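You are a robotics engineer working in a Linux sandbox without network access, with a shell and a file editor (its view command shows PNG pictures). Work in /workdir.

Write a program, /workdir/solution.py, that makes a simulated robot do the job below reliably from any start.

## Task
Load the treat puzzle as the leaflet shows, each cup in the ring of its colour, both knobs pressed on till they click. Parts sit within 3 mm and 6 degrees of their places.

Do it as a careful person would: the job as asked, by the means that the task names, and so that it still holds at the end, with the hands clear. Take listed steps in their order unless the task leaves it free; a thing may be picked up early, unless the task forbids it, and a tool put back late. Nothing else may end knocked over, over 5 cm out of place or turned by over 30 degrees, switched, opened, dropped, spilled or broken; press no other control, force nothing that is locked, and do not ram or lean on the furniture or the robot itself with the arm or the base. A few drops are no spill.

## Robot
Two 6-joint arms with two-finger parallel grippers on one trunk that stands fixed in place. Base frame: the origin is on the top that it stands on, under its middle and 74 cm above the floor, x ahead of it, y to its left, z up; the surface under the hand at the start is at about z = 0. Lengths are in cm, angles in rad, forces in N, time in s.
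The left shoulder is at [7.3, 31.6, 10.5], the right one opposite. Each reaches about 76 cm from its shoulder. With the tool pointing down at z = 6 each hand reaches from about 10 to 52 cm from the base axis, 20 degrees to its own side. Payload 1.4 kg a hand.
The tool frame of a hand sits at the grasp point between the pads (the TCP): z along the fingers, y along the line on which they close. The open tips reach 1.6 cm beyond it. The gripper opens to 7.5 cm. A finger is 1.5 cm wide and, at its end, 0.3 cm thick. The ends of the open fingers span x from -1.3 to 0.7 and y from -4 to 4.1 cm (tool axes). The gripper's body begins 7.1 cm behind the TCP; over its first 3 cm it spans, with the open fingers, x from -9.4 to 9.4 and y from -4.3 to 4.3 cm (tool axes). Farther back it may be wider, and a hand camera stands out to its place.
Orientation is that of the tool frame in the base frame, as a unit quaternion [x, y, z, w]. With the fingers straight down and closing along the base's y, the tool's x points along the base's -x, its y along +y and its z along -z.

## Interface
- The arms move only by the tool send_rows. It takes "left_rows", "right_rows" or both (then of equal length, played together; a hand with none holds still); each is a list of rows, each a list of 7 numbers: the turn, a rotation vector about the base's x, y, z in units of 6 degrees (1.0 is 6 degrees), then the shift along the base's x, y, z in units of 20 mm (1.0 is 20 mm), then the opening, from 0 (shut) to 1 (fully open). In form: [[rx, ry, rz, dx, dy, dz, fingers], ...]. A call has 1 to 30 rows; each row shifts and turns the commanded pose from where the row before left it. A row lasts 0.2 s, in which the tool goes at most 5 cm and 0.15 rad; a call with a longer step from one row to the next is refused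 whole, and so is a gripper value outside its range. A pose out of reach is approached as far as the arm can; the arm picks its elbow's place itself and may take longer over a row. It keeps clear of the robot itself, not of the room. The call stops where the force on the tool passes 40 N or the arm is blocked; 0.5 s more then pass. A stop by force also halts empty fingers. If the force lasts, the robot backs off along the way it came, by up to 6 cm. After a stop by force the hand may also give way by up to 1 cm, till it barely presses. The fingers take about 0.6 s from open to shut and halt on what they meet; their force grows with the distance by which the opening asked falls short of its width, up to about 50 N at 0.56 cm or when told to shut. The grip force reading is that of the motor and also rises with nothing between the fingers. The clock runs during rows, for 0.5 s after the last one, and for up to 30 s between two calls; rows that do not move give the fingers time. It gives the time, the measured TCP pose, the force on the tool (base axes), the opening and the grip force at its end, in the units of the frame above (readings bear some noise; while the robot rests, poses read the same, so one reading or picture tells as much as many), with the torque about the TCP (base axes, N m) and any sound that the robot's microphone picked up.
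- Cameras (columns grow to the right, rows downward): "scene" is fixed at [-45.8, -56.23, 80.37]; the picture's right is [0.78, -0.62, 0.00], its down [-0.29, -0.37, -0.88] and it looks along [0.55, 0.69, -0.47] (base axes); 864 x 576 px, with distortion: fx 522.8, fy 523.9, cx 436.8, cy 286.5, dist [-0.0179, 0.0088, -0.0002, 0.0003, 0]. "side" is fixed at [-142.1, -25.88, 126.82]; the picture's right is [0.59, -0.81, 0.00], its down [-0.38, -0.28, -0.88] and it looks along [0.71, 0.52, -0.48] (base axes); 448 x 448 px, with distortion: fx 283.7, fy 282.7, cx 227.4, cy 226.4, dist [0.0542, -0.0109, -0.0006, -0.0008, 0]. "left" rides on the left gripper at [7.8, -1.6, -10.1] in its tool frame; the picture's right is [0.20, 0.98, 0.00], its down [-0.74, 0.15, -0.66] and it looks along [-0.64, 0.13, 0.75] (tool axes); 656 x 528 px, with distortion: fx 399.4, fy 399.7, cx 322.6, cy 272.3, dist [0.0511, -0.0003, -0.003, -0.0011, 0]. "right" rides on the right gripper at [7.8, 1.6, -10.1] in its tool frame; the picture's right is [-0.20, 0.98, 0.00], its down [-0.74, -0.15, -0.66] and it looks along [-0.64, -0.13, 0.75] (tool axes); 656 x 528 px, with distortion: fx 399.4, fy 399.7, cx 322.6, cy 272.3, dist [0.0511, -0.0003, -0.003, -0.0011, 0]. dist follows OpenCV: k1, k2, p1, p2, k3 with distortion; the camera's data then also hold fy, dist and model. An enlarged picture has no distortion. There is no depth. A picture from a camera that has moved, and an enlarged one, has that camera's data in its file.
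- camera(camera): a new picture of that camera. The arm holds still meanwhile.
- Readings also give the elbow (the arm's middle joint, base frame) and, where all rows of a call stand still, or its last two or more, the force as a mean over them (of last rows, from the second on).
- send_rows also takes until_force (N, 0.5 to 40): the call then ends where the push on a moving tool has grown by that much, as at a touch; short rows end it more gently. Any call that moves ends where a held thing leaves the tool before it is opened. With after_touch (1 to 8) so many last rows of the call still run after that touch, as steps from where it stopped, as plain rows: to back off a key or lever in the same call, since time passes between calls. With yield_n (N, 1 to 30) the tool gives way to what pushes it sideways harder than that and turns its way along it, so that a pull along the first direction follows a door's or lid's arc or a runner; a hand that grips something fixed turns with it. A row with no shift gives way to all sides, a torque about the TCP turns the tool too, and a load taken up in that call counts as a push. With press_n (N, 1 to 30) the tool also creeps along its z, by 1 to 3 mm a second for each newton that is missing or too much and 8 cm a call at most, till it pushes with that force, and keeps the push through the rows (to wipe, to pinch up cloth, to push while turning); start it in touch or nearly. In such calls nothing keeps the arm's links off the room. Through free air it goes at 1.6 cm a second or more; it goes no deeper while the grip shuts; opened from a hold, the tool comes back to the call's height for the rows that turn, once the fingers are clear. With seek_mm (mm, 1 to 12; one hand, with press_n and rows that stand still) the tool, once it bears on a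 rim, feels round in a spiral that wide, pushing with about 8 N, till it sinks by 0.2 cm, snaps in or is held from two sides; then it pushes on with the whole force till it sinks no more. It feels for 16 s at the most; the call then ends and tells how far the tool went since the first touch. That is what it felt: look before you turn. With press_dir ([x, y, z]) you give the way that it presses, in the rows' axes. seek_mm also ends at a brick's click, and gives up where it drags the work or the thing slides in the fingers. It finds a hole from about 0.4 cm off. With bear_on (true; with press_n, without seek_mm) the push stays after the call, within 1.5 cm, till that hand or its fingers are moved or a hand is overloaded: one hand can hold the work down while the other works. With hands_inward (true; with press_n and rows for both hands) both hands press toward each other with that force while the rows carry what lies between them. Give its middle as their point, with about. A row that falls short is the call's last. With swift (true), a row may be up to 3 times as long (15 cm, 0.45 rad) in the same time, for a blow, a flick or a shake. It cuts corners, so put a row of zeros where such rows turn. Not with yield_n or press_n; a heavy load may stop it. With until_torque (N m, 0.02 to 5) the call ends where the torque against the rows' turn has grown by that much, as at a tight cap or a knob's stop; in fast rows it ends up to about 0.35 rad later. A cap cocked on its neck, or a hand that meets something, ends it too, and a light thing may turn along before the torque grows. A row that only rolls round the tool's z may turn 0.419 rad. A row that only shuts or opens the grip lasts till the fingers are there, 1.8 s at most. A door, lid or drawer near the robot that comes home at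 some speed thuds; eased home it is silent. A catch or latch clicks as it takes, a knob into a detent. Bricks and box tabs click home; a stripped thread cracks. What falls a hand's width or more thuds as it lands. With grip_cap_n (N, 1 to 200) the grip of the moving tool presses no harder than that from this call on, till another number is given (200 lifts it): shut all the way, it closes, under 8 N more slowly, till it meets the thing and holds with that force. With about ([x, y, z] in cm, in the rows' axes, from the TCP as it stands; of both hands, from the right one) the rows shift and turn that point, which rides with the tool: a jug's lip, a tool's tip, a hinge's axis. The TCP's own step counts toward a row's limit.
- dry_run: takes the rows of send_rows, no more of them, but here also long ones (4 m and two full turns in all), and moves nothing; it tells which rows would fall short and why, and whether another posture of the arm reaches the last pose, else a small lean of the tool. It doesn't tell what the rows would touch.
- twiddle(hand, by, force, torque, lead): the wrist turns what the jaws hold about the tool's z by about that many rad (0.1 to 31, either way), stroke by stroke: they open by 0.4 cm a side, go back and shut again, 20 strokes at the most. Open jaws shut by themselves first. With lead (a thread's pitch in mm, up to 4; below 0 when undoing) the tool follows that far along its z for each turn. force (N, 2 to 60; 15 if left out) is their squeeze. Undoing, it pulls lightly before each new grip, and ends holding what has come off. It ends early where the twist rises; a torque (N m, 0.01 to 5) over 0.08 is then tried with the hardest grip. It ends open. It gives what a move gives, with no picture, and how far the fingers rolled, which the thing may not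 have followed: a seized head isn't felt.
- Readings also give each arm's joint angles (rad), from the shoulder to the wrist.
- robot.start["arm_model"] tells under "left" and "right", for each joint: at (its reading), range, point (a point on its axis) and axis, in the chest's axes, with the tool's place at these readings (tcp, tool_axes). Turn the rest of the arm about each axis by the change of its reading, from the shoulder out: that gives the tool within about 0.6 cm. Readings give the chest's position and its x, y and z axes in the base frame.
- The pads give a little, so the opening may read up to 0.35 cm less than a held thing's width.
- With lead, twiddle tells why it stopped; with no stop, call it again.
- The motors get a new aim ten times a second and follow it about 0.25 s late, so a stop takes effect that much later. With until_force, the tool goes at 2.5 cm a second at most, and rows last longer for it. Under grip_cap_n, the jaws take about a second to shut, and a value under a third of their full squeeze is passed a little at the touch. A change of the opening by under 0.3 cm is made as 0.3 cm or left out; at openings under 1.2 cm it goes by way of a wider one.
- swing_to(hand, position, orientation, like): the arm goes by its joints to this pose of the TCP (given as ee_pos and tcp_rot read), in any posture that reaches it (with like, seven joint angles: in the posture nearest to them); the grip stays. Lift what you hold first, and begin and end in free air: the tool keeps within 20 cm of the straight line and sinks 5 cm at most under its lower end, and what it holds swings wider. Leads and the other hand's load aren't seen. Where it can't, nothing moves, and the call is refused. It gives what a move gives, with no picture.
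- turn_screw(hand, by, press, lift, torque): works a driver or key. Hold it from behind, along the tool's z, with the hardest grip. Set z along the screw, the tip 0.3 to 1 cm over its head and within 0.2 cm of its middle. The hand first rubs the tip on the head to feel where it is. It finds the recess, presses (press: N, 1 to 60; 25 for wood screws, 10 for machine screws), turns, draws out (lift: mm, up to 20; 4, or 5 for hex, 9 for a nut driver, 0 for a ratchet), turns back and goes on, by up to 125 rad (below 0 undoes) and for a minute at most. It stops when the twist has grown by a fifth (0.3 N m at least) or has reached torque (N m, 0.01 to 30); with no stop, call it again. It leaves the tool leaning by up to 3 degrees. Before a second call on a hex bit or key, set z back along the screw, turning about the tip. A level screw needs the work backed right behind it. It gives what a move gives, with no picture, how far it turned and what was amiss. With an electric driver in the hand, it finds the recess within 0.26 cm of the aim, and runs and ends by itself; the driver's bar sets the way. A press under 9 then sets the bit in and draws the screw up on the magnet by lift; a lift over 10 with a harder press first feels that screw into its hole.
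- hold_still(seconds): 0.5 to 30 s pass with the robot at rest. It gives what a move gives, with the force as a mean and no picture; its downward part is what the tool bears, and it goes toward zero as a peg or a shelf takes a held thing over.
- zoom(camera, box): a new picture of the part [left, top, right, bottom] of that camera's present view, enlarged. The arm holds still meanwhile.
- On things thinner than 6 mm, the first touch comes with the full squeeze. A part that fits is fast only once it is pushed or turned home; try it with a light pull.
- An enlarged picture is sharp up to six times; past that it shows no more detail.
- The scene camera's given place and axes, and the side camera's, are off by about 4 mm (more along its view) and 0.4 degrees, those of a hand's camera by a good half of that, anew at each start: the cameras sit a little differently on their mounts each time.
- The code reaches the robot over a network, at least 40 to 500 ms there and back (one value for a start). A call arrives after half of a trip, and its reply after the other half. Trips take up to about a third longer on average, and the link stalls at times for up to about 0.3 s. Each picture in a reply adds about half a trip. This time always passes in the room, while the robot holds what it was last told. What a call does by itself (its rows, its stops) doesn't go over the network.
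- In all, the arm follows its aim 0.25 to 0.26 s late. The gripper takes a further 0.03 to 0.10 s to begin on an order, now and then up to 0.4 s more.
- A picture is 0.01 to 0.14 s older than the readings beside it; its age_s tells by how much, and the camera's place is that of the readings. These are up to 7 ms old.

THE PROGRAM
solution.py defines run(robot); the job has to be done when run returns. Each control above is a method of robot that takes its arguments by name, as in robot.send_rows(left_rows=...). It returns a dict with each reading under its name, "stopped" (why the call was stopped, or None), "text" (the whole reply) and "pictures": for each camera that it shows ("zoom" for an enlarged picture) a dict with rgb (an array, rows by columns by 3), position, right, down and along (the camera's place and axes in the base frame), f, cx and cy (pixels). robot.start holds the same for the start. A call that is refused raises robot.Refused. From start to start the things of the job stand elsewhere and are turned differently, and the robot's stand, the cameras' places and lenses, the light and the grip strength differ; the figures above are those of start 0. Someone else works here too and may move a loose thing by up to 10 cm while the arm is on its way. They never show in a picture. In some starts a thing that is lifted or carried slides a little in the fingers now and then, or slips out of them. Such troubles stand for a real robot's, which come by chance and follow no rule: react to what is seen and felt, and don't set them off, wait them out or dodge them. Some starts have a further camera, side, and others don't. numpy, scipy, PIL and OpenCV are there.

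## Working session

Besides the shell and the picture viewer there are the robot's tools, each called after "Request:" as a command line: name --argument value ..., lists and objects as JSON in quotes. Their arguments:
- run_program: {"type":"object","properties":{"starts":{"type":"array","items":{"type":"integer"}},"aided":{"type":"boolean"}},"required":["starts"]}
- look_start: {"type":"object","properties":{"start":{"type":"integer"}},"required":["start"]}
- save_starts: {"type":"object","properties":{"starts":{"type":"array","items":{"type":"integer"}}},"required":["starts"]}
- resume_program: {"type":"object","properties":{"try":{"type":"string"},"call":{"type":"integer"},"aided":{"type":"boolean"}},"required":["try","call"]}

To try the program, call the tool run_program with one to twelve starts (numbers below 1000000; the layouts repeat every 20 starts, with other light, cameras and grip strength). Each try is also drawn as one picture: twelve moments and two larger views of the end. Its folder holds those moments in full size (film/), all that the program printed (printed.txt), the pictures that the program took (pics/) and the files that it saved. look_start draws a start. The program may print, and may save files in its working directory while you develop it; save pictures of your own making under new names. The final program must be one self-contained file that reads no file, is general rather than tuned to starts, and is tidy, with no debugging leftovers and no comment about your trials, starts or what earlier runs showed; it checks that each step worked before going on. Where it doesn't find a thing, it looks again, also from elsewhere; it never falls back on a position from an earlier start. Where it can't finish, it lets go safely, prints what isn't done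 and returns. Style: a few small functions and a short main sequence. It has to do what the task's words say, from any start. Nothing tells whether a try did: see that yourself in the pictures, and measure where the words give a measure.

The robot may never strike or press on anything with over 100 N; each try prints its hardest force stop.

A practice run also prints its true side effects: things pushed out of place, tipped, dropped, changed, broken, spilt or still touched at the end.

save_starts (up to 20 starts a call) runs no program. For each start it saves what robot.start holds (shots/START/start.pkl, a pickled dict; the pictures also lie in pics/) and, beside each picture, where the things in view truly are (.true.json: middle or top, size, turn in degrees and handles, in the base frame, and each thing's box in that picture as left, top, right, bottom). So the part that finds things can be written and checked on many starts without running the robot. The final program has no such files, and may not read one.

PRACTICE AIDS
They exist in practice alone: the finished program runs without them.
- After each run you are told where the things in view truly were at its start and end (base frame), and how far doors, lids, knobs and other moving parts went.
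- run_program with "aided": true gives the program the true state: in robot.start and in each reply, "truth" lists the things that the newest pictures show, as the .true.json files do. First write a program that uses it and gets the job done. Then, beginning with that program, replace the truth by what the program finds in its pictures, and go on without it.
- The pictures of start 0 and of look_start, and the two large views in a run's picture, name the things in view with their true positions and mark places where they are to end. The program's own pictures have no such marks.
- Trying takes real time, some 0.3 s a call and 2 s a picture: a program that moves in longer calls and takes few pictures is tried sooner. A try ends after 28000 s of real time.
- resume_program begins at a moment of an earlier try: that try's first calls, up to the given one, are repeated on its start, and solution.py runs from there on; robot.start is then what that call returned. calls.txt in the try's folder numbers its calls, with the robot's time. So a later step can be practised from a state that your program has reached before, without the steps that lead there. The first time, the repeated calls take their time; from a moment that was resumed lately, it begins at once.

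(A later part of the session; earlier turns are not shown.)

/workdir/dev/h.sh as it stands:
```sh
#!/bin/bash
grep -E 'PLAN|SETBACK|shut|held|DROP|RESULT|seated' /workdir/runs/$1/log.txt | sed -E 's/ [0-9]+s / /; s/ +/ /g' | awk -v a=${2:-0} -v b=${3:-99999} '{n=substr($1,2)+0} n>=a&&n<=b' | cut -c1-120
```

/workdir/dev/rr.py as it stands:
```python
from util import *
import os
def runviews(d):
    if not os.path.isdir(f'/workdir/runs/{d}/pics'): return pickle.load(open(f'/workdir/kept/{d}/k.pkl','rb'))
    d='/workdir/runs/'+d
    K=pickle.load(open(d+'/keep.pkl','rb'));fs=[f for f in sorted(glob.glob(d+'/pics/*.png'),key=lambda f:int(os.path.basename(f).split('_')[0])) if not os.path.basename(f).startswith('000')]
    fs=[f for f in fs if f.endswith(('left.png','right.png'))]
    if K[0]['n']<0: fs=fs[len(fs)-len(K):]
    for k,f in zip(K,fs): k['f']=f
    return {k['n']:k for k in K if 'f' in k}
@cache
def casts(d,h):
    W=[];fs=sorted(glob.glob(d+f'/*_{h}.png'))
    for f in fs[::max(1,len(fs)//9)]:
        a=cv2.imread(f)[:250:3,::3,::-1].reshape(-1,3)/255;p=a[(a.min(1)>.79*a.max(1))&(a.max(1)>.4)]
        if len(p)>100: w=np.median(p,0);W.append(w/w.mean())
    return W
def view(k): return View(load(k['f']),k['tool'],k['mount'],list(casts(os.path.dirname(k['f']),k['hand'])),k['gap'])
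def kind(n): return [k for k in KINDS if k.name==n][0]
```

Request:
run_program --starts '[403,405,407,409,413,414,416,417,418,419]'

```text
start 403: the program ran to its end; ended at 933 s after 644 calls; force stops 0; side effects: none; picture: runs/034_start403/film.png
truly, at the start (base frame, cm): puzzle base middle [30.0, 14.5, 2.9], turned -90.0 degrees; mint treat middle [35.9, 41.3, 1.6], turned 2.0 degrees; liver treat middle [41.2, 35.3, 1.6], turned -122.0 degrees; mint treat middle [43.8, 28.7, 0.8], turned -153.0 degrees; liver treat middle [32.8, 48.7, 1.6], turned 14.0 degrees; mint treat middle [40.8, 41.4, 1.6], turned 145.0 degrees; liver treat middle [32.0, 37.1, 1.6], turned 92.0 degrees; mint treat middle [25.0, 44.7, 1.6], turned 92.0 degrees; hiding cup middle [30.5, -10.9, 2.7], turned -92.0 degrees; hiding cup middle [30.4, -20.9, 2.7], turned -92.0 degrees; hiding cup middle [22.7, -10.6, 2.7], turned -92.0 degrees; hiding cup middle [12.5, -15.8, 1.9], turned 179.0 degrees; bone cover middle [38.7, -16.1, 2.1], turned -92.0 degrees; lock knob middle [30.6, 43.5, 2.1], turned -77.0 degrees; lock knob middle [23.2, 39.8, 2.1], turned -126.0 degrees; treat parts board middle [30.5, 43.0, 0.6], turned -90.0 degrees
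truly, at the end (base frame, cm): puzzle base middle [30.0, 14.5, 2.9], turned -90.0 degrees; mint treat middle [23.5, 19.1, 2.6], turned -45.0 degrees; liver treat middle [29.9, 10.0, 2.6], turned -83.0 degrees; mint treat middle [36.6, 9.9, 2.6], turned -20.0 degrees; liver treat middle [30.0, 14.5, 2.6], turned -60.0 degrees; mint treat middle [36.6, 19.1, 2.6], turned 9.0 degrees; liver treat middle [30.0, 18.8, 2.6], turned 30.0 degrees; mint treat middle [23.5, 9.9, 2.6], turned 66.0 degrees; hiding cup middle [36.6, 19.1, 3.7], turned -62.0 degrees; hiding cup middle [23.4, 19.0, 3.7], turned -49.0 degrees; hiding cup middle [23.4, 9.9, 3.7], turned -63.0 degrees; hiding cup middle [36.6, 9.9, 3.7], turned -33.0 degrees; bone cover middle [30.1, 14.5, 3.1], turned -90.0 degrees; lock knob middle [30.0, 23.3, 5.7], turned 176.0 degrees; lock knob middle [30.0, 5.7, 5.7], turned -98.0 degrees; treat parts board middle [30.5, 43.0, 0.6], turned -90.0 degrees
Trying again: the bone has slipped
Trying again: the purple cup needs another grip
The puzzle is loaded.

start 405: the program ran to its end; ended at 734 s after 534 calls; force stops 0; side effects: none; picture: runs/034_start405/film.png
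truly, at the start (base frame, cm): puzzle base middle [27.8, 12.7, 2.9], turned 12.0 degrees; mint treat middle [38.5, 44.4, 1.6], turned 65.0 degrees; liver treat middle [32.8, 42.4, 1.6], turned -62.0 degrees; mint treat middle [35.6, 37.4, 1.6], turned -160.0 degrees; liver treat middle [29.4, 50.1, 1.6], turned -22.0 degrees; mint treat middle [25.6, 43.8, 1.6], turned -56.0 degrees; liver treat middle [37.8, 26.1, 0.8], turned -78.0 degrees; mint treat middle [18.1, 50.5, 1.6], turned 165.0 degrees; hiding cup middle [26.0, -9.7, 2.7], turned -64.0 degrees; hiding cup middle [29.0, -18.3, 2.7], turned 100.0 degrees; hiding cup middle [13.6, -5.7, 1.9], turned -134.0 degrees; hiding cup middle [5.9, -7.9, 1.9], turned 177.0 degrees; bone cover middle [38.3, -14.0, 2.1], turned -90.0 degrees; lock knob middle [33.4, 32.9, 2.1], turned -5.0 degrees; treat parts board middle [27.8, 42.1, 0.6], turned -90.0 degrees; cup parts board middle [30.5, -14.0, 0.6], turned -90.0 degrees
truly, at the end (base frame, cm): puzzle base middle [27.8, 12.7, 2.9], turned 12.0 degrees; liver treat middle [32.1, 13.6, 2.6], turned -81.0 degrees; mint treat middle [24.7, 5.2, 2.6], turned -134.0 degrees; liver treat middle [23.4, 11.9, 2.6], turned -173.0 degrees; mint treat middle [22.1, 18.3, 2.6], turned 66.0 degrees; hiding cup middle [21.9, 18.2, 3.7], turned -68.0 degrees; hiding cup middle [24.6, 5.3, 3.7], turned 142.0 degrees; hiding cup middle [33.7, 7.2, 3.7], turned -167.0 degrees; hiding cup middle [31.1, 20.1, 3.7], turned 174.0 degrees; bone cover middle [27.8, 12.7, 3.1], turned -168.0 degrees; lock knob middle [19.2, 10.9, 5.7], turned -25.0 degrees; lock knob middle [36.4, 14.5, 5.7], turned 41.0 degrees; treat parts board middle [27.9, 42.1, 0.6], turned -90.0 degrees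; cup parts board middle [30.5, -14.0, 0.6], turned -90.0 degrees; puzzle leaflet middle [57.3, 12.2, 13.3], turned -87.0 degrees
The puzzle is loaded.

start 407: the program ran to its end; ended at 818 s after 627 calls; force stops 0; side effects: none; picture: runs/034_start407/film.png
truly, at the start (base frame, cm): puzzle base middle [29.3, 15.5, 2.9], turned 9.0 degrees; mint treat middle [35.8, 49.2, 1.6], turned 23.0 degrees; liver treat middle [37.4, 39.8, 1.6], turned 114.0 degrees; mint treat middle [32.6, 32.4, 1.6], turned 6.0 degrees; liver treat middle [31.0, 49.4, 1.6], turned -86.0 degrees; mint treat middle [26.9, 39.0, 1.6], turned -48.0 degrees; liver treat middle [23.0, 44.0, 1.6], turned 15.0 degrees; mint treat middle [37.3, 44.2, 1.6], turned -165.0 degrees; hiding cup middle [27.8, -9.0, 2.7], turned -124.0 degrees; hiding cup middle [31.2, -18.2, 2.7], turned -93.0 degrees; hiding cup middle [11.7, -16.6, 1.9], turned 133.0 degrees; hiding cup middle [14.5, -6.5, 1.9], turned -177.0 degrees; bone cover middle [39.5, -13.6, 2.1], turned -93.0 degrees; lock knob middle [23.6, 49.4, 2.1], turned -86.0 degrees; lock knob middle [26.4, 31.6, 2.1], turned 122.0 degrees; treat parts board middle [31.5, 42.4, 0.6], turned -86.0 degrees
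truly, at the end (base frame, cm): puzzle base middle [29.3, 15.5, 2.9], turned 9.0 degrees; hiding cup middle [23.7, 21.4, 3.7], turned -131.0 degrees; hiding cup middle [25.7, 8.2, 3.7], turned -57.0 degrees; hiding cup middle [34.8, 9.7, 3.7], turned -23.0 degrees; hiding cup middle [32.8, 22.8, 3.7], turned 159.0 degrees; bone cover middle [29.3, 15.5, 3.1], turned -171.0 degrees; lock knob middle [20.6, 14.2, 5.7], turned 99.0 degrees; treat parts board middle [31.5, 42.4, 0.6], turned -86.0 degrees; cup parts board middle [31.7, -13.2, 0.6], turned -93.0 degrees; puzzle leaflet middle [58.4, 17.6, 13.3], turned -84.0 degrees
The puzzle is loaded.

start 409: the program ran to its end; ended at 806 s after 564 calls; force stops 0; side effects: none; picture: runs/034_start409/film.png
truly, at the start (base frame, cm): puzzle base middle [21.6, 10.0, 2.9], turned -178.0 degrees; mint treat middle [37.7, 43.4, 1.6], turned -89.0 degrees; liver treat middle [40.3, 35.8, 1.6], turned -156.0 degrees; mint treat middle [32.2, 39.4, 1.6], turned -100.0 degrees; liver treat middle [21.1, 30.5, 1.6], turned 8.0 degrees; mint treat middle [34.0, 32.4, 1.6], turned -3.0 degrees; liver treat middle [21.2, 43.8, 1.6], turned -100.0 degrees; mint treat middle [20.5, 37.5, 1.6], turned -124.0 degrees; hiding cup middle [29.0, -11.4, 2.7], turned -47.0 degrees; hiding cup middle [32.2, -26.1, 2.7], turned 177.0 degrees; hiding cup middle [4.0, -11.0, 1.9], turned -53.0 degrees; hiding cup middle [22.0, -14.0, 2.7], turned -178.0 degrees; bone cover middle [39.1, -17.5, 2.1], turned -88.0 degrees; lock knob middle [26.5, 25.8, 2.1], turned 55.0 degrees; lock knob middle [20.4, 25.0, 2.1], turned 159.0 degrees; treat parts board middle [30.8, 35.7, 0.6], turned -89.0 degrees
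truly, at the end (base frame, cm): puzzle base middle [21.6, 10.0, 2.9], turned -178.0 degrees; mint treat middle [17.2, 3.3, 2.6], turned -131.0 degrees; liver treat middle [26.1, 10.1, 2.6], turned 12.0 degrees; mint treat middle [16.9, 16.5, 2.6], turned -158.0 degrees; liver treat middle [17.2, 9.9, 2.6], turned -48.0 degrees; mint treat middle [25.9, 16.8, 2.6], turned -106.0 degrees; liver treat middle [21.6, 10.0, 2.6], turned -157.0 degrees; mint treat middle [26.4, 3.7, 2.6], turned -137.0 degrees; hiding cup middle [26.4, 3.5, 3.7], turned 0.0 degrees; hiding cup middle [26.0, 16.7, 3.7], turned -134.0 degrees; hiding cup middle [16.8, 16.6, 3.7], turned -51.0 degrees; hiding cup middle [17.2, 3.2, 3.7], turned -161.0 degrees; bone cover middle [21.6, 10.1, 3.1], turned -178.0 degrees; lock knob middle [30.4, 10.3, 5.7], turned -62.0 degrees; lock knob middle [12.8, 9.8, 5.7], turned 116.0 degrees; treat parts board middle [30.8, 35.7, 0.6], turned -89.0 degrees
The puzzle is loaded.

start 413: the program ran to its end; ended at 927 s after 604 calls; force stops 0; side effects: none; picture: runs/034_start413/film.png
truly, at the start (base frame, cm): puzzle base middle [26.7, 9.8, 2.9], turned -23.0 degrees; mint treat middle [37.5, 45.5, 1.6], turned -90.0 degrees; liver treat middle [38.8, 32.5, 1.6], turned 117.0 degrees; mint treat middle [36.2, 27.6, 1.6], turned -68.0 degrees; liver treat middle [32.5, 46.2, 1.6], turned -33.0 degrees; liver treat middle [30.7, 30.2, 1.6], turned -90.0 degrees; mint treat middle [20.7, 40.9, 1.6], turned -67.0 degrees; hiding cup middle [28.3, -11.7, 2.7], turned -86.0 degrees; hiding cup middle [31.1, -23.0, 2.7], turned -13.0 degrees; hiding cup middle [8.9, -10.9, 1.9], turned 11.0 degrees; hiding cup middle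 [23.9, -23.2, 2.7], turned 113.0 degrees; bone cover middle [39.0, -19.8, 2.1], turned -93.0 degrees; lock knob middle [40.1, 39.1, 2.1], turned 157.0 degrees; lock knob middle [24.8, 31.9, 2.1], turned 18.0 degrees; treat parts board middle [30.5, 38.0, 0.6], turned -90.0 degrees; cup parts board middle [31.2, -19.3, 0.6], turned -93.0 degrees
truly, at the end (base frame, cm): puzzle base middle [26.7, 9.8, 2.9], turned -23.0 degrees; liver treat middle [30.9, 8.2, 2.6], turned 81.0 degrees; mint treat middle [20.0, 5.5, 2.6], turned -59.0 degrees; liver treat middle [22.7, 11.5, 2.6], turned -127.0 degrees; hiding cup middle [25.1, 17.7, 3.7], turned -105.0 degrees; hiding cup middle [20.0, 5.5, 3.7], turned 28.0 degrees; hiding cup middle [28.4, 1.9, 3.7], turned 3.0 degrees; hiding cup middle [33.5, 14.2, 3.7], turned -178.0 degrees; bone cover middle [26.8, 9.8, 3.1], turned -23.0 degrees; lock knob middle [34.9, 6.5, 5.7], turned 106.0 degrees; treat parts board middle [30.5, 38.0, 0.6], turned -90.0 degrees; cup parts board middle [31.2, -19.3, 0.6], turned -93.0 degrees; mane ring middle [21.3, -45.7, -18.6], turned -90.0 degrees; poodle neck middle [33.0, -46.3, -17.6], turned -90.0 degrees; head parts board middle [30.5, -37.5, -19.6], turned -90.0 degrees; poodle tail middle [40.5, -46.3, -17.4], turned -90.0 degrees
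Trying again: the mint treat has moved
The puzzle is loaded.

start 414: the program ran to its end; ended at 2388 s after 1450 calls; force stops 0; side effects: none; picture: runs/034_start414/film.png
truly, at the start (base frame, cm): puzzle base middle [24.4, 28.0, 2.9], turned -178.0 degrees; mint treat middle [39.8, 62.8, 1.6], turned -146.0 degrees; liver treat middle [40.5, 53.0, 1.6], turned 48.0 degrees; mint treat middle [41.5, 36.0, 0.8], turned -46.0 degrees; liver treat middle [20.0, 62.5, 1.6], turned 163.0 degrees; mint treat middle [32.6, 47.3, 1.6], turned -101.0 degrees; liver treat middle [35.7, 57.3, 1.6], turned 8.0 degrees; mint treat middle [21.0, 52.4, 1.6], turned 173.0 degrees; hiding cup middle [20.3, 11.2, 1.9], turned -152.0 degrees; hiding cup middle [32.0, -6.1, 2.7], turned 10.0 degrees; hiding cup middle [9.3, 1.4, 1.9], turned -25.0 degrees; hiding cup middle [7.4, -9.8, 1.9], turned 66.0 degrees; bone cover middle [39.3, -2.7, 2.1], turned -87.0 degrees; lock knob middle [25.0, 61.6, 2.1], turned -118.0 degrees; lock knob middle [26.4, 43.6, 2.1], turned -27.0 degrees; treat parts board middle [31.4, 53.7, 0.6], turned -86.0 degrees
truly, at the end (base frame, cm): puzzle base middle [24.4, 29.0, 2.9], turned 179.0 degrees; mint treat middle [28.8, 22.3, 2.6], turned 2.0 degrees; liver treat middle [24.6, 28.9, 2.6], turned -149.0 degrees; mint treat middle [19.9, 35.7, 2.6], turned 178.0 degrees; liver treat middle [20.0, 29.2, 2.6], turned -58.0 degrees; mint treat middle [19.8, 22.4, 2.6], turned 10.0 degrees; liver treat middle [28.6, 28.7, 3.1], turned 59.0 degrees; mint treat middle [29.2, 35.5, 2.6], turned 35.0 degrees; hiding cup middle [28.9, 22.2, 3.7], turned -19.0 degrees; hiding cup middle [29.1, 35.5, 3.7], turned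 113.0 degrees; hiding cup middle [19.9, 35.7, 3.7], turned -55.0 degrees; hiding cup middle [19.7, 22.4, 3.7], turned -146.0 degrees; bone cover middle [24.4, 29.0, 3.4], turned -1.0 degrees; lock knob middle [15.6, 29.2, 5.7], turned 134.0 degrees; lock knob middle [33.2, 28.8, 6.2], turned -71.0 degrees; treat parts board middle [31.6, 53.7, 0.6], turned -86.0 degrees
Trying again: the fingers missed the liver treat
Trying again: the mint treat has slipped
Trying again: the mint treat needs another grip
Trying again: the mint treat needs another grip
Trying again: the fingers missed the mint treat
Trying again: a mint treat has left its seat
Trying again: something is in the hand's way
Trying again: a liver treat has left its seat
Trying again: the liver treat needs another grip
Trying again: something is in the hand's way
Trying again: the yellow cup needs another grip
Trying again: the knob does not go in
Trying again: the knob does not go in
Trying again: the knob does not go in
Trying again: the knob does not go in
Trying again: the knob does not go in
Trying again: the knob does not go in
The puzzle is loaded.

start 416: the program ran to its end; ended at 3934 s after 2698 calls; force stops 0; side effects: none; picture: runs/034_start416/film.png
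truly, at the start (base frame, cm): puzzle base middle [30.4, -0.6, 2.9], turned 166.0 degrees; mint treat middle [37.1, 36.4, 1.6], turned -86.0 degrees; liver treat middle [41.3, 24.1, 1.6], turned 129.0 degrees; mint treat middle [36.8, 19.7, 1.6], turned 89.0 degrees; mint treat middle [30.1, 25.0, 1.6], turned 38.0 degrees; liver treat middle [31.4, 20.6, 1.6], turned -86.0 degrees; mint treat middle [23.4, 27.9, 1.6], turned -86.0 degrees; hiding cup middle [28.9, -25.8, 2.7], turned -80.0 degrees; hiding cup middle [30.4, -39.0, 2.7], turned -171.0 degrees; hiding cup middle [21.1, -24.5, 2.7], turned 102.0 degrees; hiding cup middle [23.1, -37.0, 2.7], turned -80.0 degrees; bone cover middle [37.9, -29.3, 2.1], turned -80.0 degrees; lock knob middle [22.7, 35.3, 2.1], turned -86.0 degrees; cup parts board middle [30.3, -30.7, 0.6], turned -80.0 degrees; treat parts board middle [30.6, 28.4, 0.6], turned -86.0 degrees; puzzle leaflet middle [59.9, -6.7, 13.3], turned -89.0 degrees
truly, at the end (base frame, cm): puzzle base middle [30.6, -1.0, 2.9], turned 167.0 degrees; hiding cup middle [33.5, -8.4, 3.7], turned -7.0 degrees; hiding cup middle [36.5, 4.4, 3.7], turned -110.0 degrees; hiding cup middle [27.7, 6.5, 3.7], turned 163.0 degrees; hiding cup middle [24.6, -6.3, 3.7], turned 40.0 degrees; bone cover middle [30.5, -1.0, 3.6], turned -13.0 degrees; lock knob middle [36.9, 36.4, 2.1], turned 88.0 degrees; lock knob middle [29.7, 24.0, 2.1], turned -164.0 degrees; cup parts board middle [30.3, -30.6, 0.6], turned -80.0 degrees; treat parts board middle [31.3, 28.1, 0.6], turned -85.0 degrees; poodle body middle [23.0, 45.3, -13.9], turned -90.0 degrees; topknot middle [21.3, -39.7, -18.3], turned -90.0 degrees; head parts board middle [30.5, -47.5, -19.6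], turned -90.0 degrees; leg parts board middle [30.5, 45.5, -19.6], turned -90.0 degrees; mane ring middle [21.3, -55.7, -18.6], turned -90.0 degrees; poodle neck middle [33.0, -56.3, -17.6], turned -90.0 degrees
truly, parts that move: pink gift box front wall turns from 90 (shut) to 0 (open) degrees: 0 at the start, 0 to 0 on the way, 0 at the end; pink gift box right front ear turns from 90 (shut) to 0 (open) degrees: -0 at the start, -0 to -0 on the way, -0 at the end; pink gift box left front ear turns from 90 (shut) to 0 (open) degrees: -0 at the start, -0 to -0 on the way, -0 at the end
Trying again: the mint treat has slipped
Trying again: the mint treat has turned in the fingers
Trying again: the fingers missed the mint treat
Trying again: a mint treat has left its seat
Trying again: the mint treat needs another grip
Trying again: the mint treat needs another grip
Trying again: something is in the hand's way
Trying again: the mint treat needs another grip
Trying again: something is in the hand's way
Trying again: something is in the hand's way
Trying again: something is in the hand's way
Trying again: something is in the hand's way
Trying again: the fingers missed the mint treat
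Trying again: the mint treat needs another grip
Trying again: the mint treat needs another grip
Trying again: the mint treat needs another grip
Trying again: the fingers missed the mint treat
Trying again: the mint treat needs another grip
Trying again: the mint treat needs another grip
Trying again: the mint treat needs another grip
Trying again: the mint treat needs another grip
Trying again: the mint treat needs another grip
Trying again: the base is not where it was seen
Trying again: the base is not where it was seen
Trying again: the knob does not go in
Trying again: the knob does not go in
Trying again: the knob has turned in the fingers
Trying again: the base is not where it was seen
Trying again: the knob does not go in
Trying again: the knob does not go in
Trying again: the knob does not go in
Trying again: the knob does not go in
Trying again: the base is not where it was seen
Stopped: the knob could not be fitted. Not fitted: knob, knob

start 417: the program ran to its end; ended at 845 s after 615 calls; force stops 0; side effects: none; picture: runs/034_start417/film.png
truly, at the start (base frame, cm): puzzle base middle [29.3, 15.7, 2.9], turned 5.0 degrees; mint treat middle [32.3, 32.0, 1.6], turned -110.0 degrees; liver treat middle [41.6, 46.2, 1.6], turned 77.0 degrees; mint treat middle [23.0, 42.2, 1.6], turned -100.0 degrees; liver treat middle [36.6, 46.7, 1.6], turned -31.0 degrees; mint treat middle [30.2, 46.3, 1.6], turned -179.0 degrees; liver treat middle [32.6, 37.4, 1.6], turned 71.0 degrees; mint treat middle [37.5, 39.6, 1.6], turned 4.0 degrees; hiding cup middle [30.0, -9.0, 2.7], turned -90.0 degrees; hiding cup middle [24.3, -23.6, 2.7], turned -89.0 degrees; hiding cup middle [22.5, -10.9, 2.7], turned 58.0 degrees; hiding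 cup middle [13.7, -15.7, 1.9], turned 19.0 degrees; bone cover middle [38.3, -14.0, 2.1], turned -90.0 degrees; lock knob middle [41.5, 35.1, 2.1], turned -17.0 degrees; lock knob middle [24.2, 35.3, 2.1], turned 131.0 degrees; treat parts board middle [31.4, 42.3, 0.6], turned -84.0 degrees
truly, at the end (base frame, cm): puzzle base middle [29.3, 15.7, 2.9], turned 5.0 degrees; mint treat middle [24.1, 21.8, 2.6], turned -137.0 degrees; liver treat middle [33.8, 16.0, 2.6], turned 50.0 degrees; mint treat middle [33.3, 22.7, 2.6], turned 130.0 degrees; liver treat middle [29.3, 15.6, 2.6], turned -87.0 degrees; mint treat middle [34.5, 9.6, 2.6], turned -147.0 degrees; liver treat middle [24.9, 15.3, 2.6], turned 29.0 degrees; mint treat middle [25.3, 8.6, 2.6], turned 23.0 degrees; hiding cup middle [24.2, 21.9, 3.7], turned -86.0 degrees; hiding cup middle [25.3, 8.6, 3.7], turned -38.0 degrees; hiding cup middle [34.4, 9.5, 3.7], turned -159.0 degrees; hiding cup middle [33.3, 22.7, 3.7], turned 8.0 degrees; bone cover middle [29.3, 15.6, 3.1], turned 5.0 degrees; lock knob middle [38.1, 16.4, 5.7], turned -88.0 degrees; lock knob middle [20.5, 14.9, 5.7], turned 88.0 degrees; treat parts board middle [31.4, 42.3, 0.6], turned -84.0 degrees
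The puzzle is loaded.

start 418: the program ran to its end; ended at 909 s after 570 calls; force stops 0; side effects: none; picture: runs/034_start418/film.png
truly, at the start (base frame, cm): puzzle base middle [33.2, 3.5, 2.9], turned -92.0 degrees; mint treat middle [41.2, 35.0, 1.6], turned 13.0 degrees; liver treat middle [34.7, 30.0, 1.6], turned 23.0 degrees; mint treat middle [39.6, 25.5, 1.6], turned 165.0 degrees; liver treat middle [35.9, 37.6, 1.6], turned 132.0 degrees; mint treat middle [23.1, 32.4, 1.6], turned -160.0 degrees; liver treat middle [23.5, 18.0, 0.8], turned 98.0 degrees; mint treat middle [28.6, 23.0, 1.6], turned 16.0 degrees; hiding cup middle [27.2, -15.9, 2.7], turned -106.0 degrees; hiding cup middle [24.9, -33.1, 2.7], turned 5.0 degrees; hiding cup middle [13.7, -22.9, 1.9], turned 108.0 degrees; hiding cup middle [14.4, -15.3, 1.9], turned 60.0 degrees; bone cover middle [38.3, -24.0, 2.1], turned -90.0 degrees; lock knob middle [23.1, 40.5, 2.1], turned -90.0 degrees; lock knob middle [34.3, 22.4, 2.1], turned 67.0 degrees; treat parts board middle [30.5, 33.0, 0.6], turned -90.0 degrees
truly, at the end (base frame, cm): puzzle base middle [33.2, 3.5, 2.9], turned -92.0 degrees; hiding cup middle [39.9, 7.9, 3.7], turned -79.0 degrees; hiding cup middle [26.7, 8.4, 3.7], turned 61.0 degrees; hiding cup middle [26.3, -0.9, 3.7], turned 120.0 degrees; hiding cup middle [39.6, -1.3, 3.7], turned 162.0 degrees; bone cover middle [33.1, 3.5, 3.1], turned -92.0 degrees; lock knob middle [32.8, -5.3, 5.7], turned -169.0 degrees; lock knob middle [33.5, 12.3, 5.7], turned 32.0 degrees; treat parts board middle [30.5, 33.0, 0.6], turned -90.0 degrees; cup parts board middle [30.5, -24.0, 0.6], turned -90.0 degrees
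The puzzle is loaded.

start 419: the program ran to its end; ended at 611 s after 477 calls; force stops 0; side effects: none; picture: runs/034_start419/film.png
truly, at the start (base frame, cm): puzzle base middle [32.8, 13.0, 2.9], turned -89.0 degrees; mint treat middle [36.1, 51.4, 1.6], turned -153.0 degrees; liver treat middle [40.6, 46.3, 1.6], turned -55.0 degrees; mint treat middle [35.8, 39.0, 1.6], turned -47.0 degrees; liver treat middle [30.5, 50.0, 1.6], turned -90.0 degrees; mint treat middle [27.1, 28.3, 0.8], turned -85.0 degrees; liver treat middle [28.1, 34.9, 1.6], turned -164.0 degrees; mint treat middle [23.3, 43.0, 1.6], turned -90.0 degrees; hiding cup middle [28.7, -12.1, 2.7], turned 42.0 degrees; hiding cup middle [30.3, -19.4, 2.7], turned -95.0 degrees; hiding cup middle [7.5, -14.9, 1.9], turned 113.0 degrees; hiding cup middle [22.5, -18.7, 2.7], turned -95.0 degrees; bone cover middle [38.8, -15.2, 2.1], turned -95.0 degrees; lock knob middle [21.9, 49.1, 2.1], turned -33.0 degrees; lock knob middle [20.3, 35.4, 2.1], turned 82.0 degrees; treat parts board middle [30.5, 43.0, 0.6], turned -90.0 degrees
truly, at the end (base frame, cm): puzzle base middle [32.8, 13.0, 2.9], turned -89.0 degrees; mint treat middle [39.5, 8.5, 2.6], turned 145.0 degrees; liver treat middle [32.9, 8.7, 2.6], turned -12.0 degrees; mint treat middle [26.2, 17.4, 2.6], turned -93.0 degrees; liver treat middle [32.8, 13.0, 2.6], turned -149.0 degrees; mint treat middle [39.2, 17.9, 2.6], turned 79.0 degrees; liver treat middle [32.7, 17.4, 2.6], turned 134.0 degrees; mint treat middle [26.3, 8.3, 2.6], turned -106.0 degrees; hiding cup middle [28.7, -12.1, 2.7], turned 42.0 degrees; hiding cup middle [26.1, 17.4, 3.7], turned -68.0 degrees; hiding cup middle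 [7.5, -14.9, 1.9], turned 113.0 degrees; hiding cup middle [22.5, -18.7, 2.7], turned -95.0 degrees; bone cover middle [32.8, 13.0, 3.1], turned -89.0 degrees; lock knob middle [21.9, 49.1, 2.1], turned -33.0 degrees; lock knob middle [20.3, 35.4, 2.1], turned 81.0 degrees; cup parts board middle [31.1, -14.5, 0.6], turned -95.0 degrees
Trying again: the liver treat has slipped
Trying again: something is in the hand's way
Trying again: out of reach
Trying again: out of reach
Trying again: out of reach
Trying again: out of reach
Trying again: out of reach
Trying again: out of reach
Trying again: out of reach
Trying again: out of reach
Trying again: out of reach
Trying again: out of reach
Trying again: out of reach
Trying again: out of reach
Trying again: out of reach
Trying again: out of reach
Trying again: out of reach
Trying again: out of reach
Trying again: out of reach
Trying again: out of reach
Trying again: out of reach
Trying again: out of reach
Trying again: out of reach
Trying again: out of reach
Trying again: out of reach
Trying again: out of reach
Trying again: out of reach
Trying again: out of reach
Trying again: out of reach
Trying again: out of reach
Trying again: out of reach
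Stopped: the yellow cup could not be fitted. Not fitted: yellow cup, blue cup, purple cup, knob, knob
```

```bash
cd /workdir/dev; cat keepv.py | head -20; ls ../runs/034_start419/pics | wc -l; grep -vE "  base [0-9]|truth:|  open" ../runs/034_start419/log.txt | sed -E 's/ [0-9]+s / /; s/ +/ /g' | grep -B22 -A8 "SETBACK something" | cut -c1-170
```

```text
"""keepv.py RUN from to: saves those views outside runs/"""
from rr import *
import sys,shutil
run,a,b=sys.argv[1],int(sys.argv[2]),int(sys.argv[3]);d='/workdir/kept/'+run;os.makedirs(d,exist_ok=True)
O=pickle.load(open(d+'/k.pkl','rb')) if os.path.exists(d+'/k.pkl') else {}
for n,k in runviews(run).items():
    if a<=n<=b:
        for e in('.png','.json'): shutil.copy(k['f'][:-4]+e,d)
        O[n]=dict(k,f=d+'/'+os.path.basename(k['f']))
pickle.dump(O,open(d+'/k.pkl','wb'))
180
#351 miss [-0.1 -0.1 0.2]
#352 lower [-0.7 1.5 9.2] [0.5 2.4 0. ] [-2.1 1.5 1.6]
#353 lower [ 0.1 -0.4 6.3] [0.4 1.8 0.9] [0.7 0.9 3.9]
#354 lower [ 1.3 -0.1 4. ] [ 0.3 2.1 -0.3] [-0.7 0.8 2.2]
#355 lower [-0.3 0.8 1.9] [0.5 1.8 0.9] [-2.8 0.9 1.9]
#356 lower [-0.3 -0.2 0.8] [0.9 0.3 1.6] [-2.5 1. 1.1]
#357 lower [0. 0. 0.7] [0. 0.6 0.6] [-2.5 1. 0.6]
#358 sight 110 0.79 [-1.8 1. 0.5]
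#358 seated? [ 0.9 -0.9 0.1]
#362 sight 158 0.89 [ 0.8 -0.6 6.5]
#362 RESULT red cup [0.5 0.4 0.1] 31 1.0
#365 LOOK left [50. 25.4] [30.1 27.5]
#366 seen left 
#368 LOOK left [11. 12.4] [14.2 14.9]
#369 seen left 
#372 LOOK right [11. -0.6] [14.4 -2.6]
#373 seen right yell[ 5. -12.9 -0.2]
#376 PLAN yellow cup True left 0.1 tilt -8 [ 4.9 -12.7 2.6] -90 [25.1 9. 4.6] 12 tilt -8
#378 seen left purp[ 22.3 -20. 1.5] yell[ 7.3 -15.7 0.7]
#381 STRAIN [ 8.1 -8.4 -11.6] [ 0.1 1. -0.6]
#382 STRAIN [ 12.4 -11.8 -15.4] [-0.7 1.8 0.1]
#383 STRAIN [ 16.7 -15.7 -19.1] [0. 2.3 0.1]
#384 SETBACK something is in the hand's way
#386 NOTE send_rows ['left hand out of reach, approached as far as the arm can: row 2 (row 2: the arm would meet the other arm; shor']
#387 SETBACK out of reach
#389 NOTE send_rows ['left hand out of reach, approached as far as the arm can: row 1 (row 1: the arm would meet the other arm; shor']
#390 SETBACK out of reach
#392 NOTE send_rows ['left hand out of reach, approached as far as the arm can: row 1 (row 1: the arm would meet the other arm; shor']
#393 SETBACK out of reach
#395 NOTE send_rows ['left hand out of reach, approached as far as the arm can: row 1 (row 1: the arm would meet the other arm; shor']
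#396 SETBACK out of reach
```

```bash
cd /workdir/dev; ./h.sh 034_start414 0 620 | grep -vE 'held|NOTE' | cut -c1-110 | head -80
```

```text
#27 PLAN liver treat True left 0.4 tilt -8 [35.5 57.7 3.8] 45 [28.3 29.1 4.1] 1 tilt -8
#40 shut [-0.1 1.4 0.4] 2.47
#53 seated? [-0.4 -0.5 0.9]
#57 RESULT liver treat [0.2 0.3 0.2] 62 0.86
#59 PLAN liver treat True left 0.3 tilt 0 [40.6 52.5 3.5] 105 [24.6 27.9 4. ] -13 tilt 0
#70 shut [-0.1 -0.3 -0.9] 2.47
#83 seated? [-0.4 -0.1 0.7]
#87 RESULT liver treat [ 0.7 -0.5 0.2] 57 0.79
#92 PLAN liver treat True left 0.1 tilt 0 [19.5 63.8 3.6] 75 [20. 27.6 4. ] 17 tilt 0
#105 shut [-1. -2.5 0.5] 0.05
#105 SETBACK the fingers missed the liver treat
#111 PLAN liver treat True left 0.2 tilt -8 [18.8 64. 3.9] 60 [19.9 27.5 4.1] 32 tilt -8
#121 shut [0. 0.6 0.4] 2.4
#137 seated? [-0.3 0.5 0.8]
#141 RESULT liver treat [-0.4 -1.3 0. ] 60 0.84
#143 PLAN mint treat True left -0.0 tilt 0 [32.3 46.4 3.4] 30 [29. 34.5 4. ] -88 tilt 0
#153 shut [-0.7 -0.2 1.4] 2.42
#181 seated? [-0.4 1.2 0.5]
#185 RESULT mint treat [-0.8 -1. 0.2] 46 0.64
#187 PLAN mint treat True left -0.1 tilt 0 [20.9 53.3 3.2] 60 [19.7 34.4 4. ] -44 tilt 0
#199 shut [-0.7 -0.3 -0.9] 2.5
#207 SETBACK the mint treat has slipped
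#213 PLAN mint treat True left 0.3 tilt 0 [19.4 34.5 4.3] 60 [19.7 34.6 4. ] 47 tilt 0
#215 SETBACK the mint treat needs another grip
#233 PLAN mint treat True left 4.7 tilt 8 [19.5 35.5 3.7] 33 [19.5 35.4 4.1] -28 tilt 8
#235 SETBACK the mint treat needs another grip
#253 PLAN mint treat True left 15.9 tilt -8 [19.2 35. 3.4] 90 [19.2 35.1 4.1] 77 tilt -8
#264 shut [ 1.2 0.4 -0.8] 3.55
#264 SETBACK the fingers missed the mint treat
#268 SETBACK a mint treat has left its seat
#274 PLAN mint treat True left 0.0 tilt 0 [17.4 55.7 3. ] 60 [29. 36.3 4. ] -92 tilt 0
#291 SETBACK something is in the hand's way
#297 PLAN mint treat True left 0.0 tilt 0 [16.4 57.6 2. ] 90 [29. 36.3 4. ] -92 tilt 0
#308 shut [ 3.9 -1.2 5.3] 2.45
#312 SETBACK a liver treat has left its seat
#338 PLAN liver treat True left 0.1 tilt -1 [22.5 31.9 4.8] 30 [24.1 29.9 4. ] -2 tilt 0
#340 SETBACK the liver treat needs another grip
#346 PLAN liver treat True left 2.8 tilt 1 [22.8 31.5 4.4] 75 [24.4 29.3 4. ] -2 tilt 0
#357 shut [-0.1 -0.1 -1.8] 2.52
#378 seated? [0.1 0.1 1.1]
#382 RESULT liver treat [-1.4 0.5 0. ] 64 0.89
#388 PLAN mint treat True left 0.1 tilt 0 [17.7 55.8 2.4] 90 [29.1 35.3 4. ] -62 tilt 0
#402 SETBACK something is in the hand's way
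#408 PLAN mint treat True left 0.1 tilt 0 [16.3 57.7 2.6] 30 [29.1 35.3 4. ] -62 tilt 0
#421 shut [ 1.9 -3.1 4.4] 2.47
#438 seated? [0.2 0.6 0.2]
#442 RESULT mint treat [-0.2 -0.6 0.2] 42 0.59
#448 PLAN mint treat True left 0.2 tilt 0 [41.4 36.1 2.5] 75 [20. 35.8 4. ] -62 tilt 0
#458 shut [-0.3 0.1 -2.4] 2.4
#476 seated? [-0.9 -0.5 2. ]
#480 RESULT mint treat [ 0.9 -1.1 -0. ] 56 0.78
#482 PLAN mint treat True left 0.6 tilt 8 [38.9 64. 3.6] -60 [28.8 22.4 4.1] 88 tilt 8
#493 shut [-1. -1. -2.9] 2.42
#512 seated? [0.1 1.4 1.6]
#516 RESULT mint treat [1.6 0.6 0.1] 68 0.95
#518 PLAN mint treat True left 0.9 tilt 8 [45.3 58.4 2.9] -75 [19.8 22.6 4.1] 43 tilt 8
#529 shut [-2. 0.5 5.1] 2.4
#543 seated? [ 0.4 -1.1 0.6]
#547 RESULT mint treat [-1.2 0.8 -0. ] 55 0.77
#590 PLAN bone True left 4.1 tilt -16 [38.8 -6.8 3.4] -87 [27.1 28.6 4.4] -2 tilt -16
#605 shut [ 1. -1.3 0.9] 4.56
```

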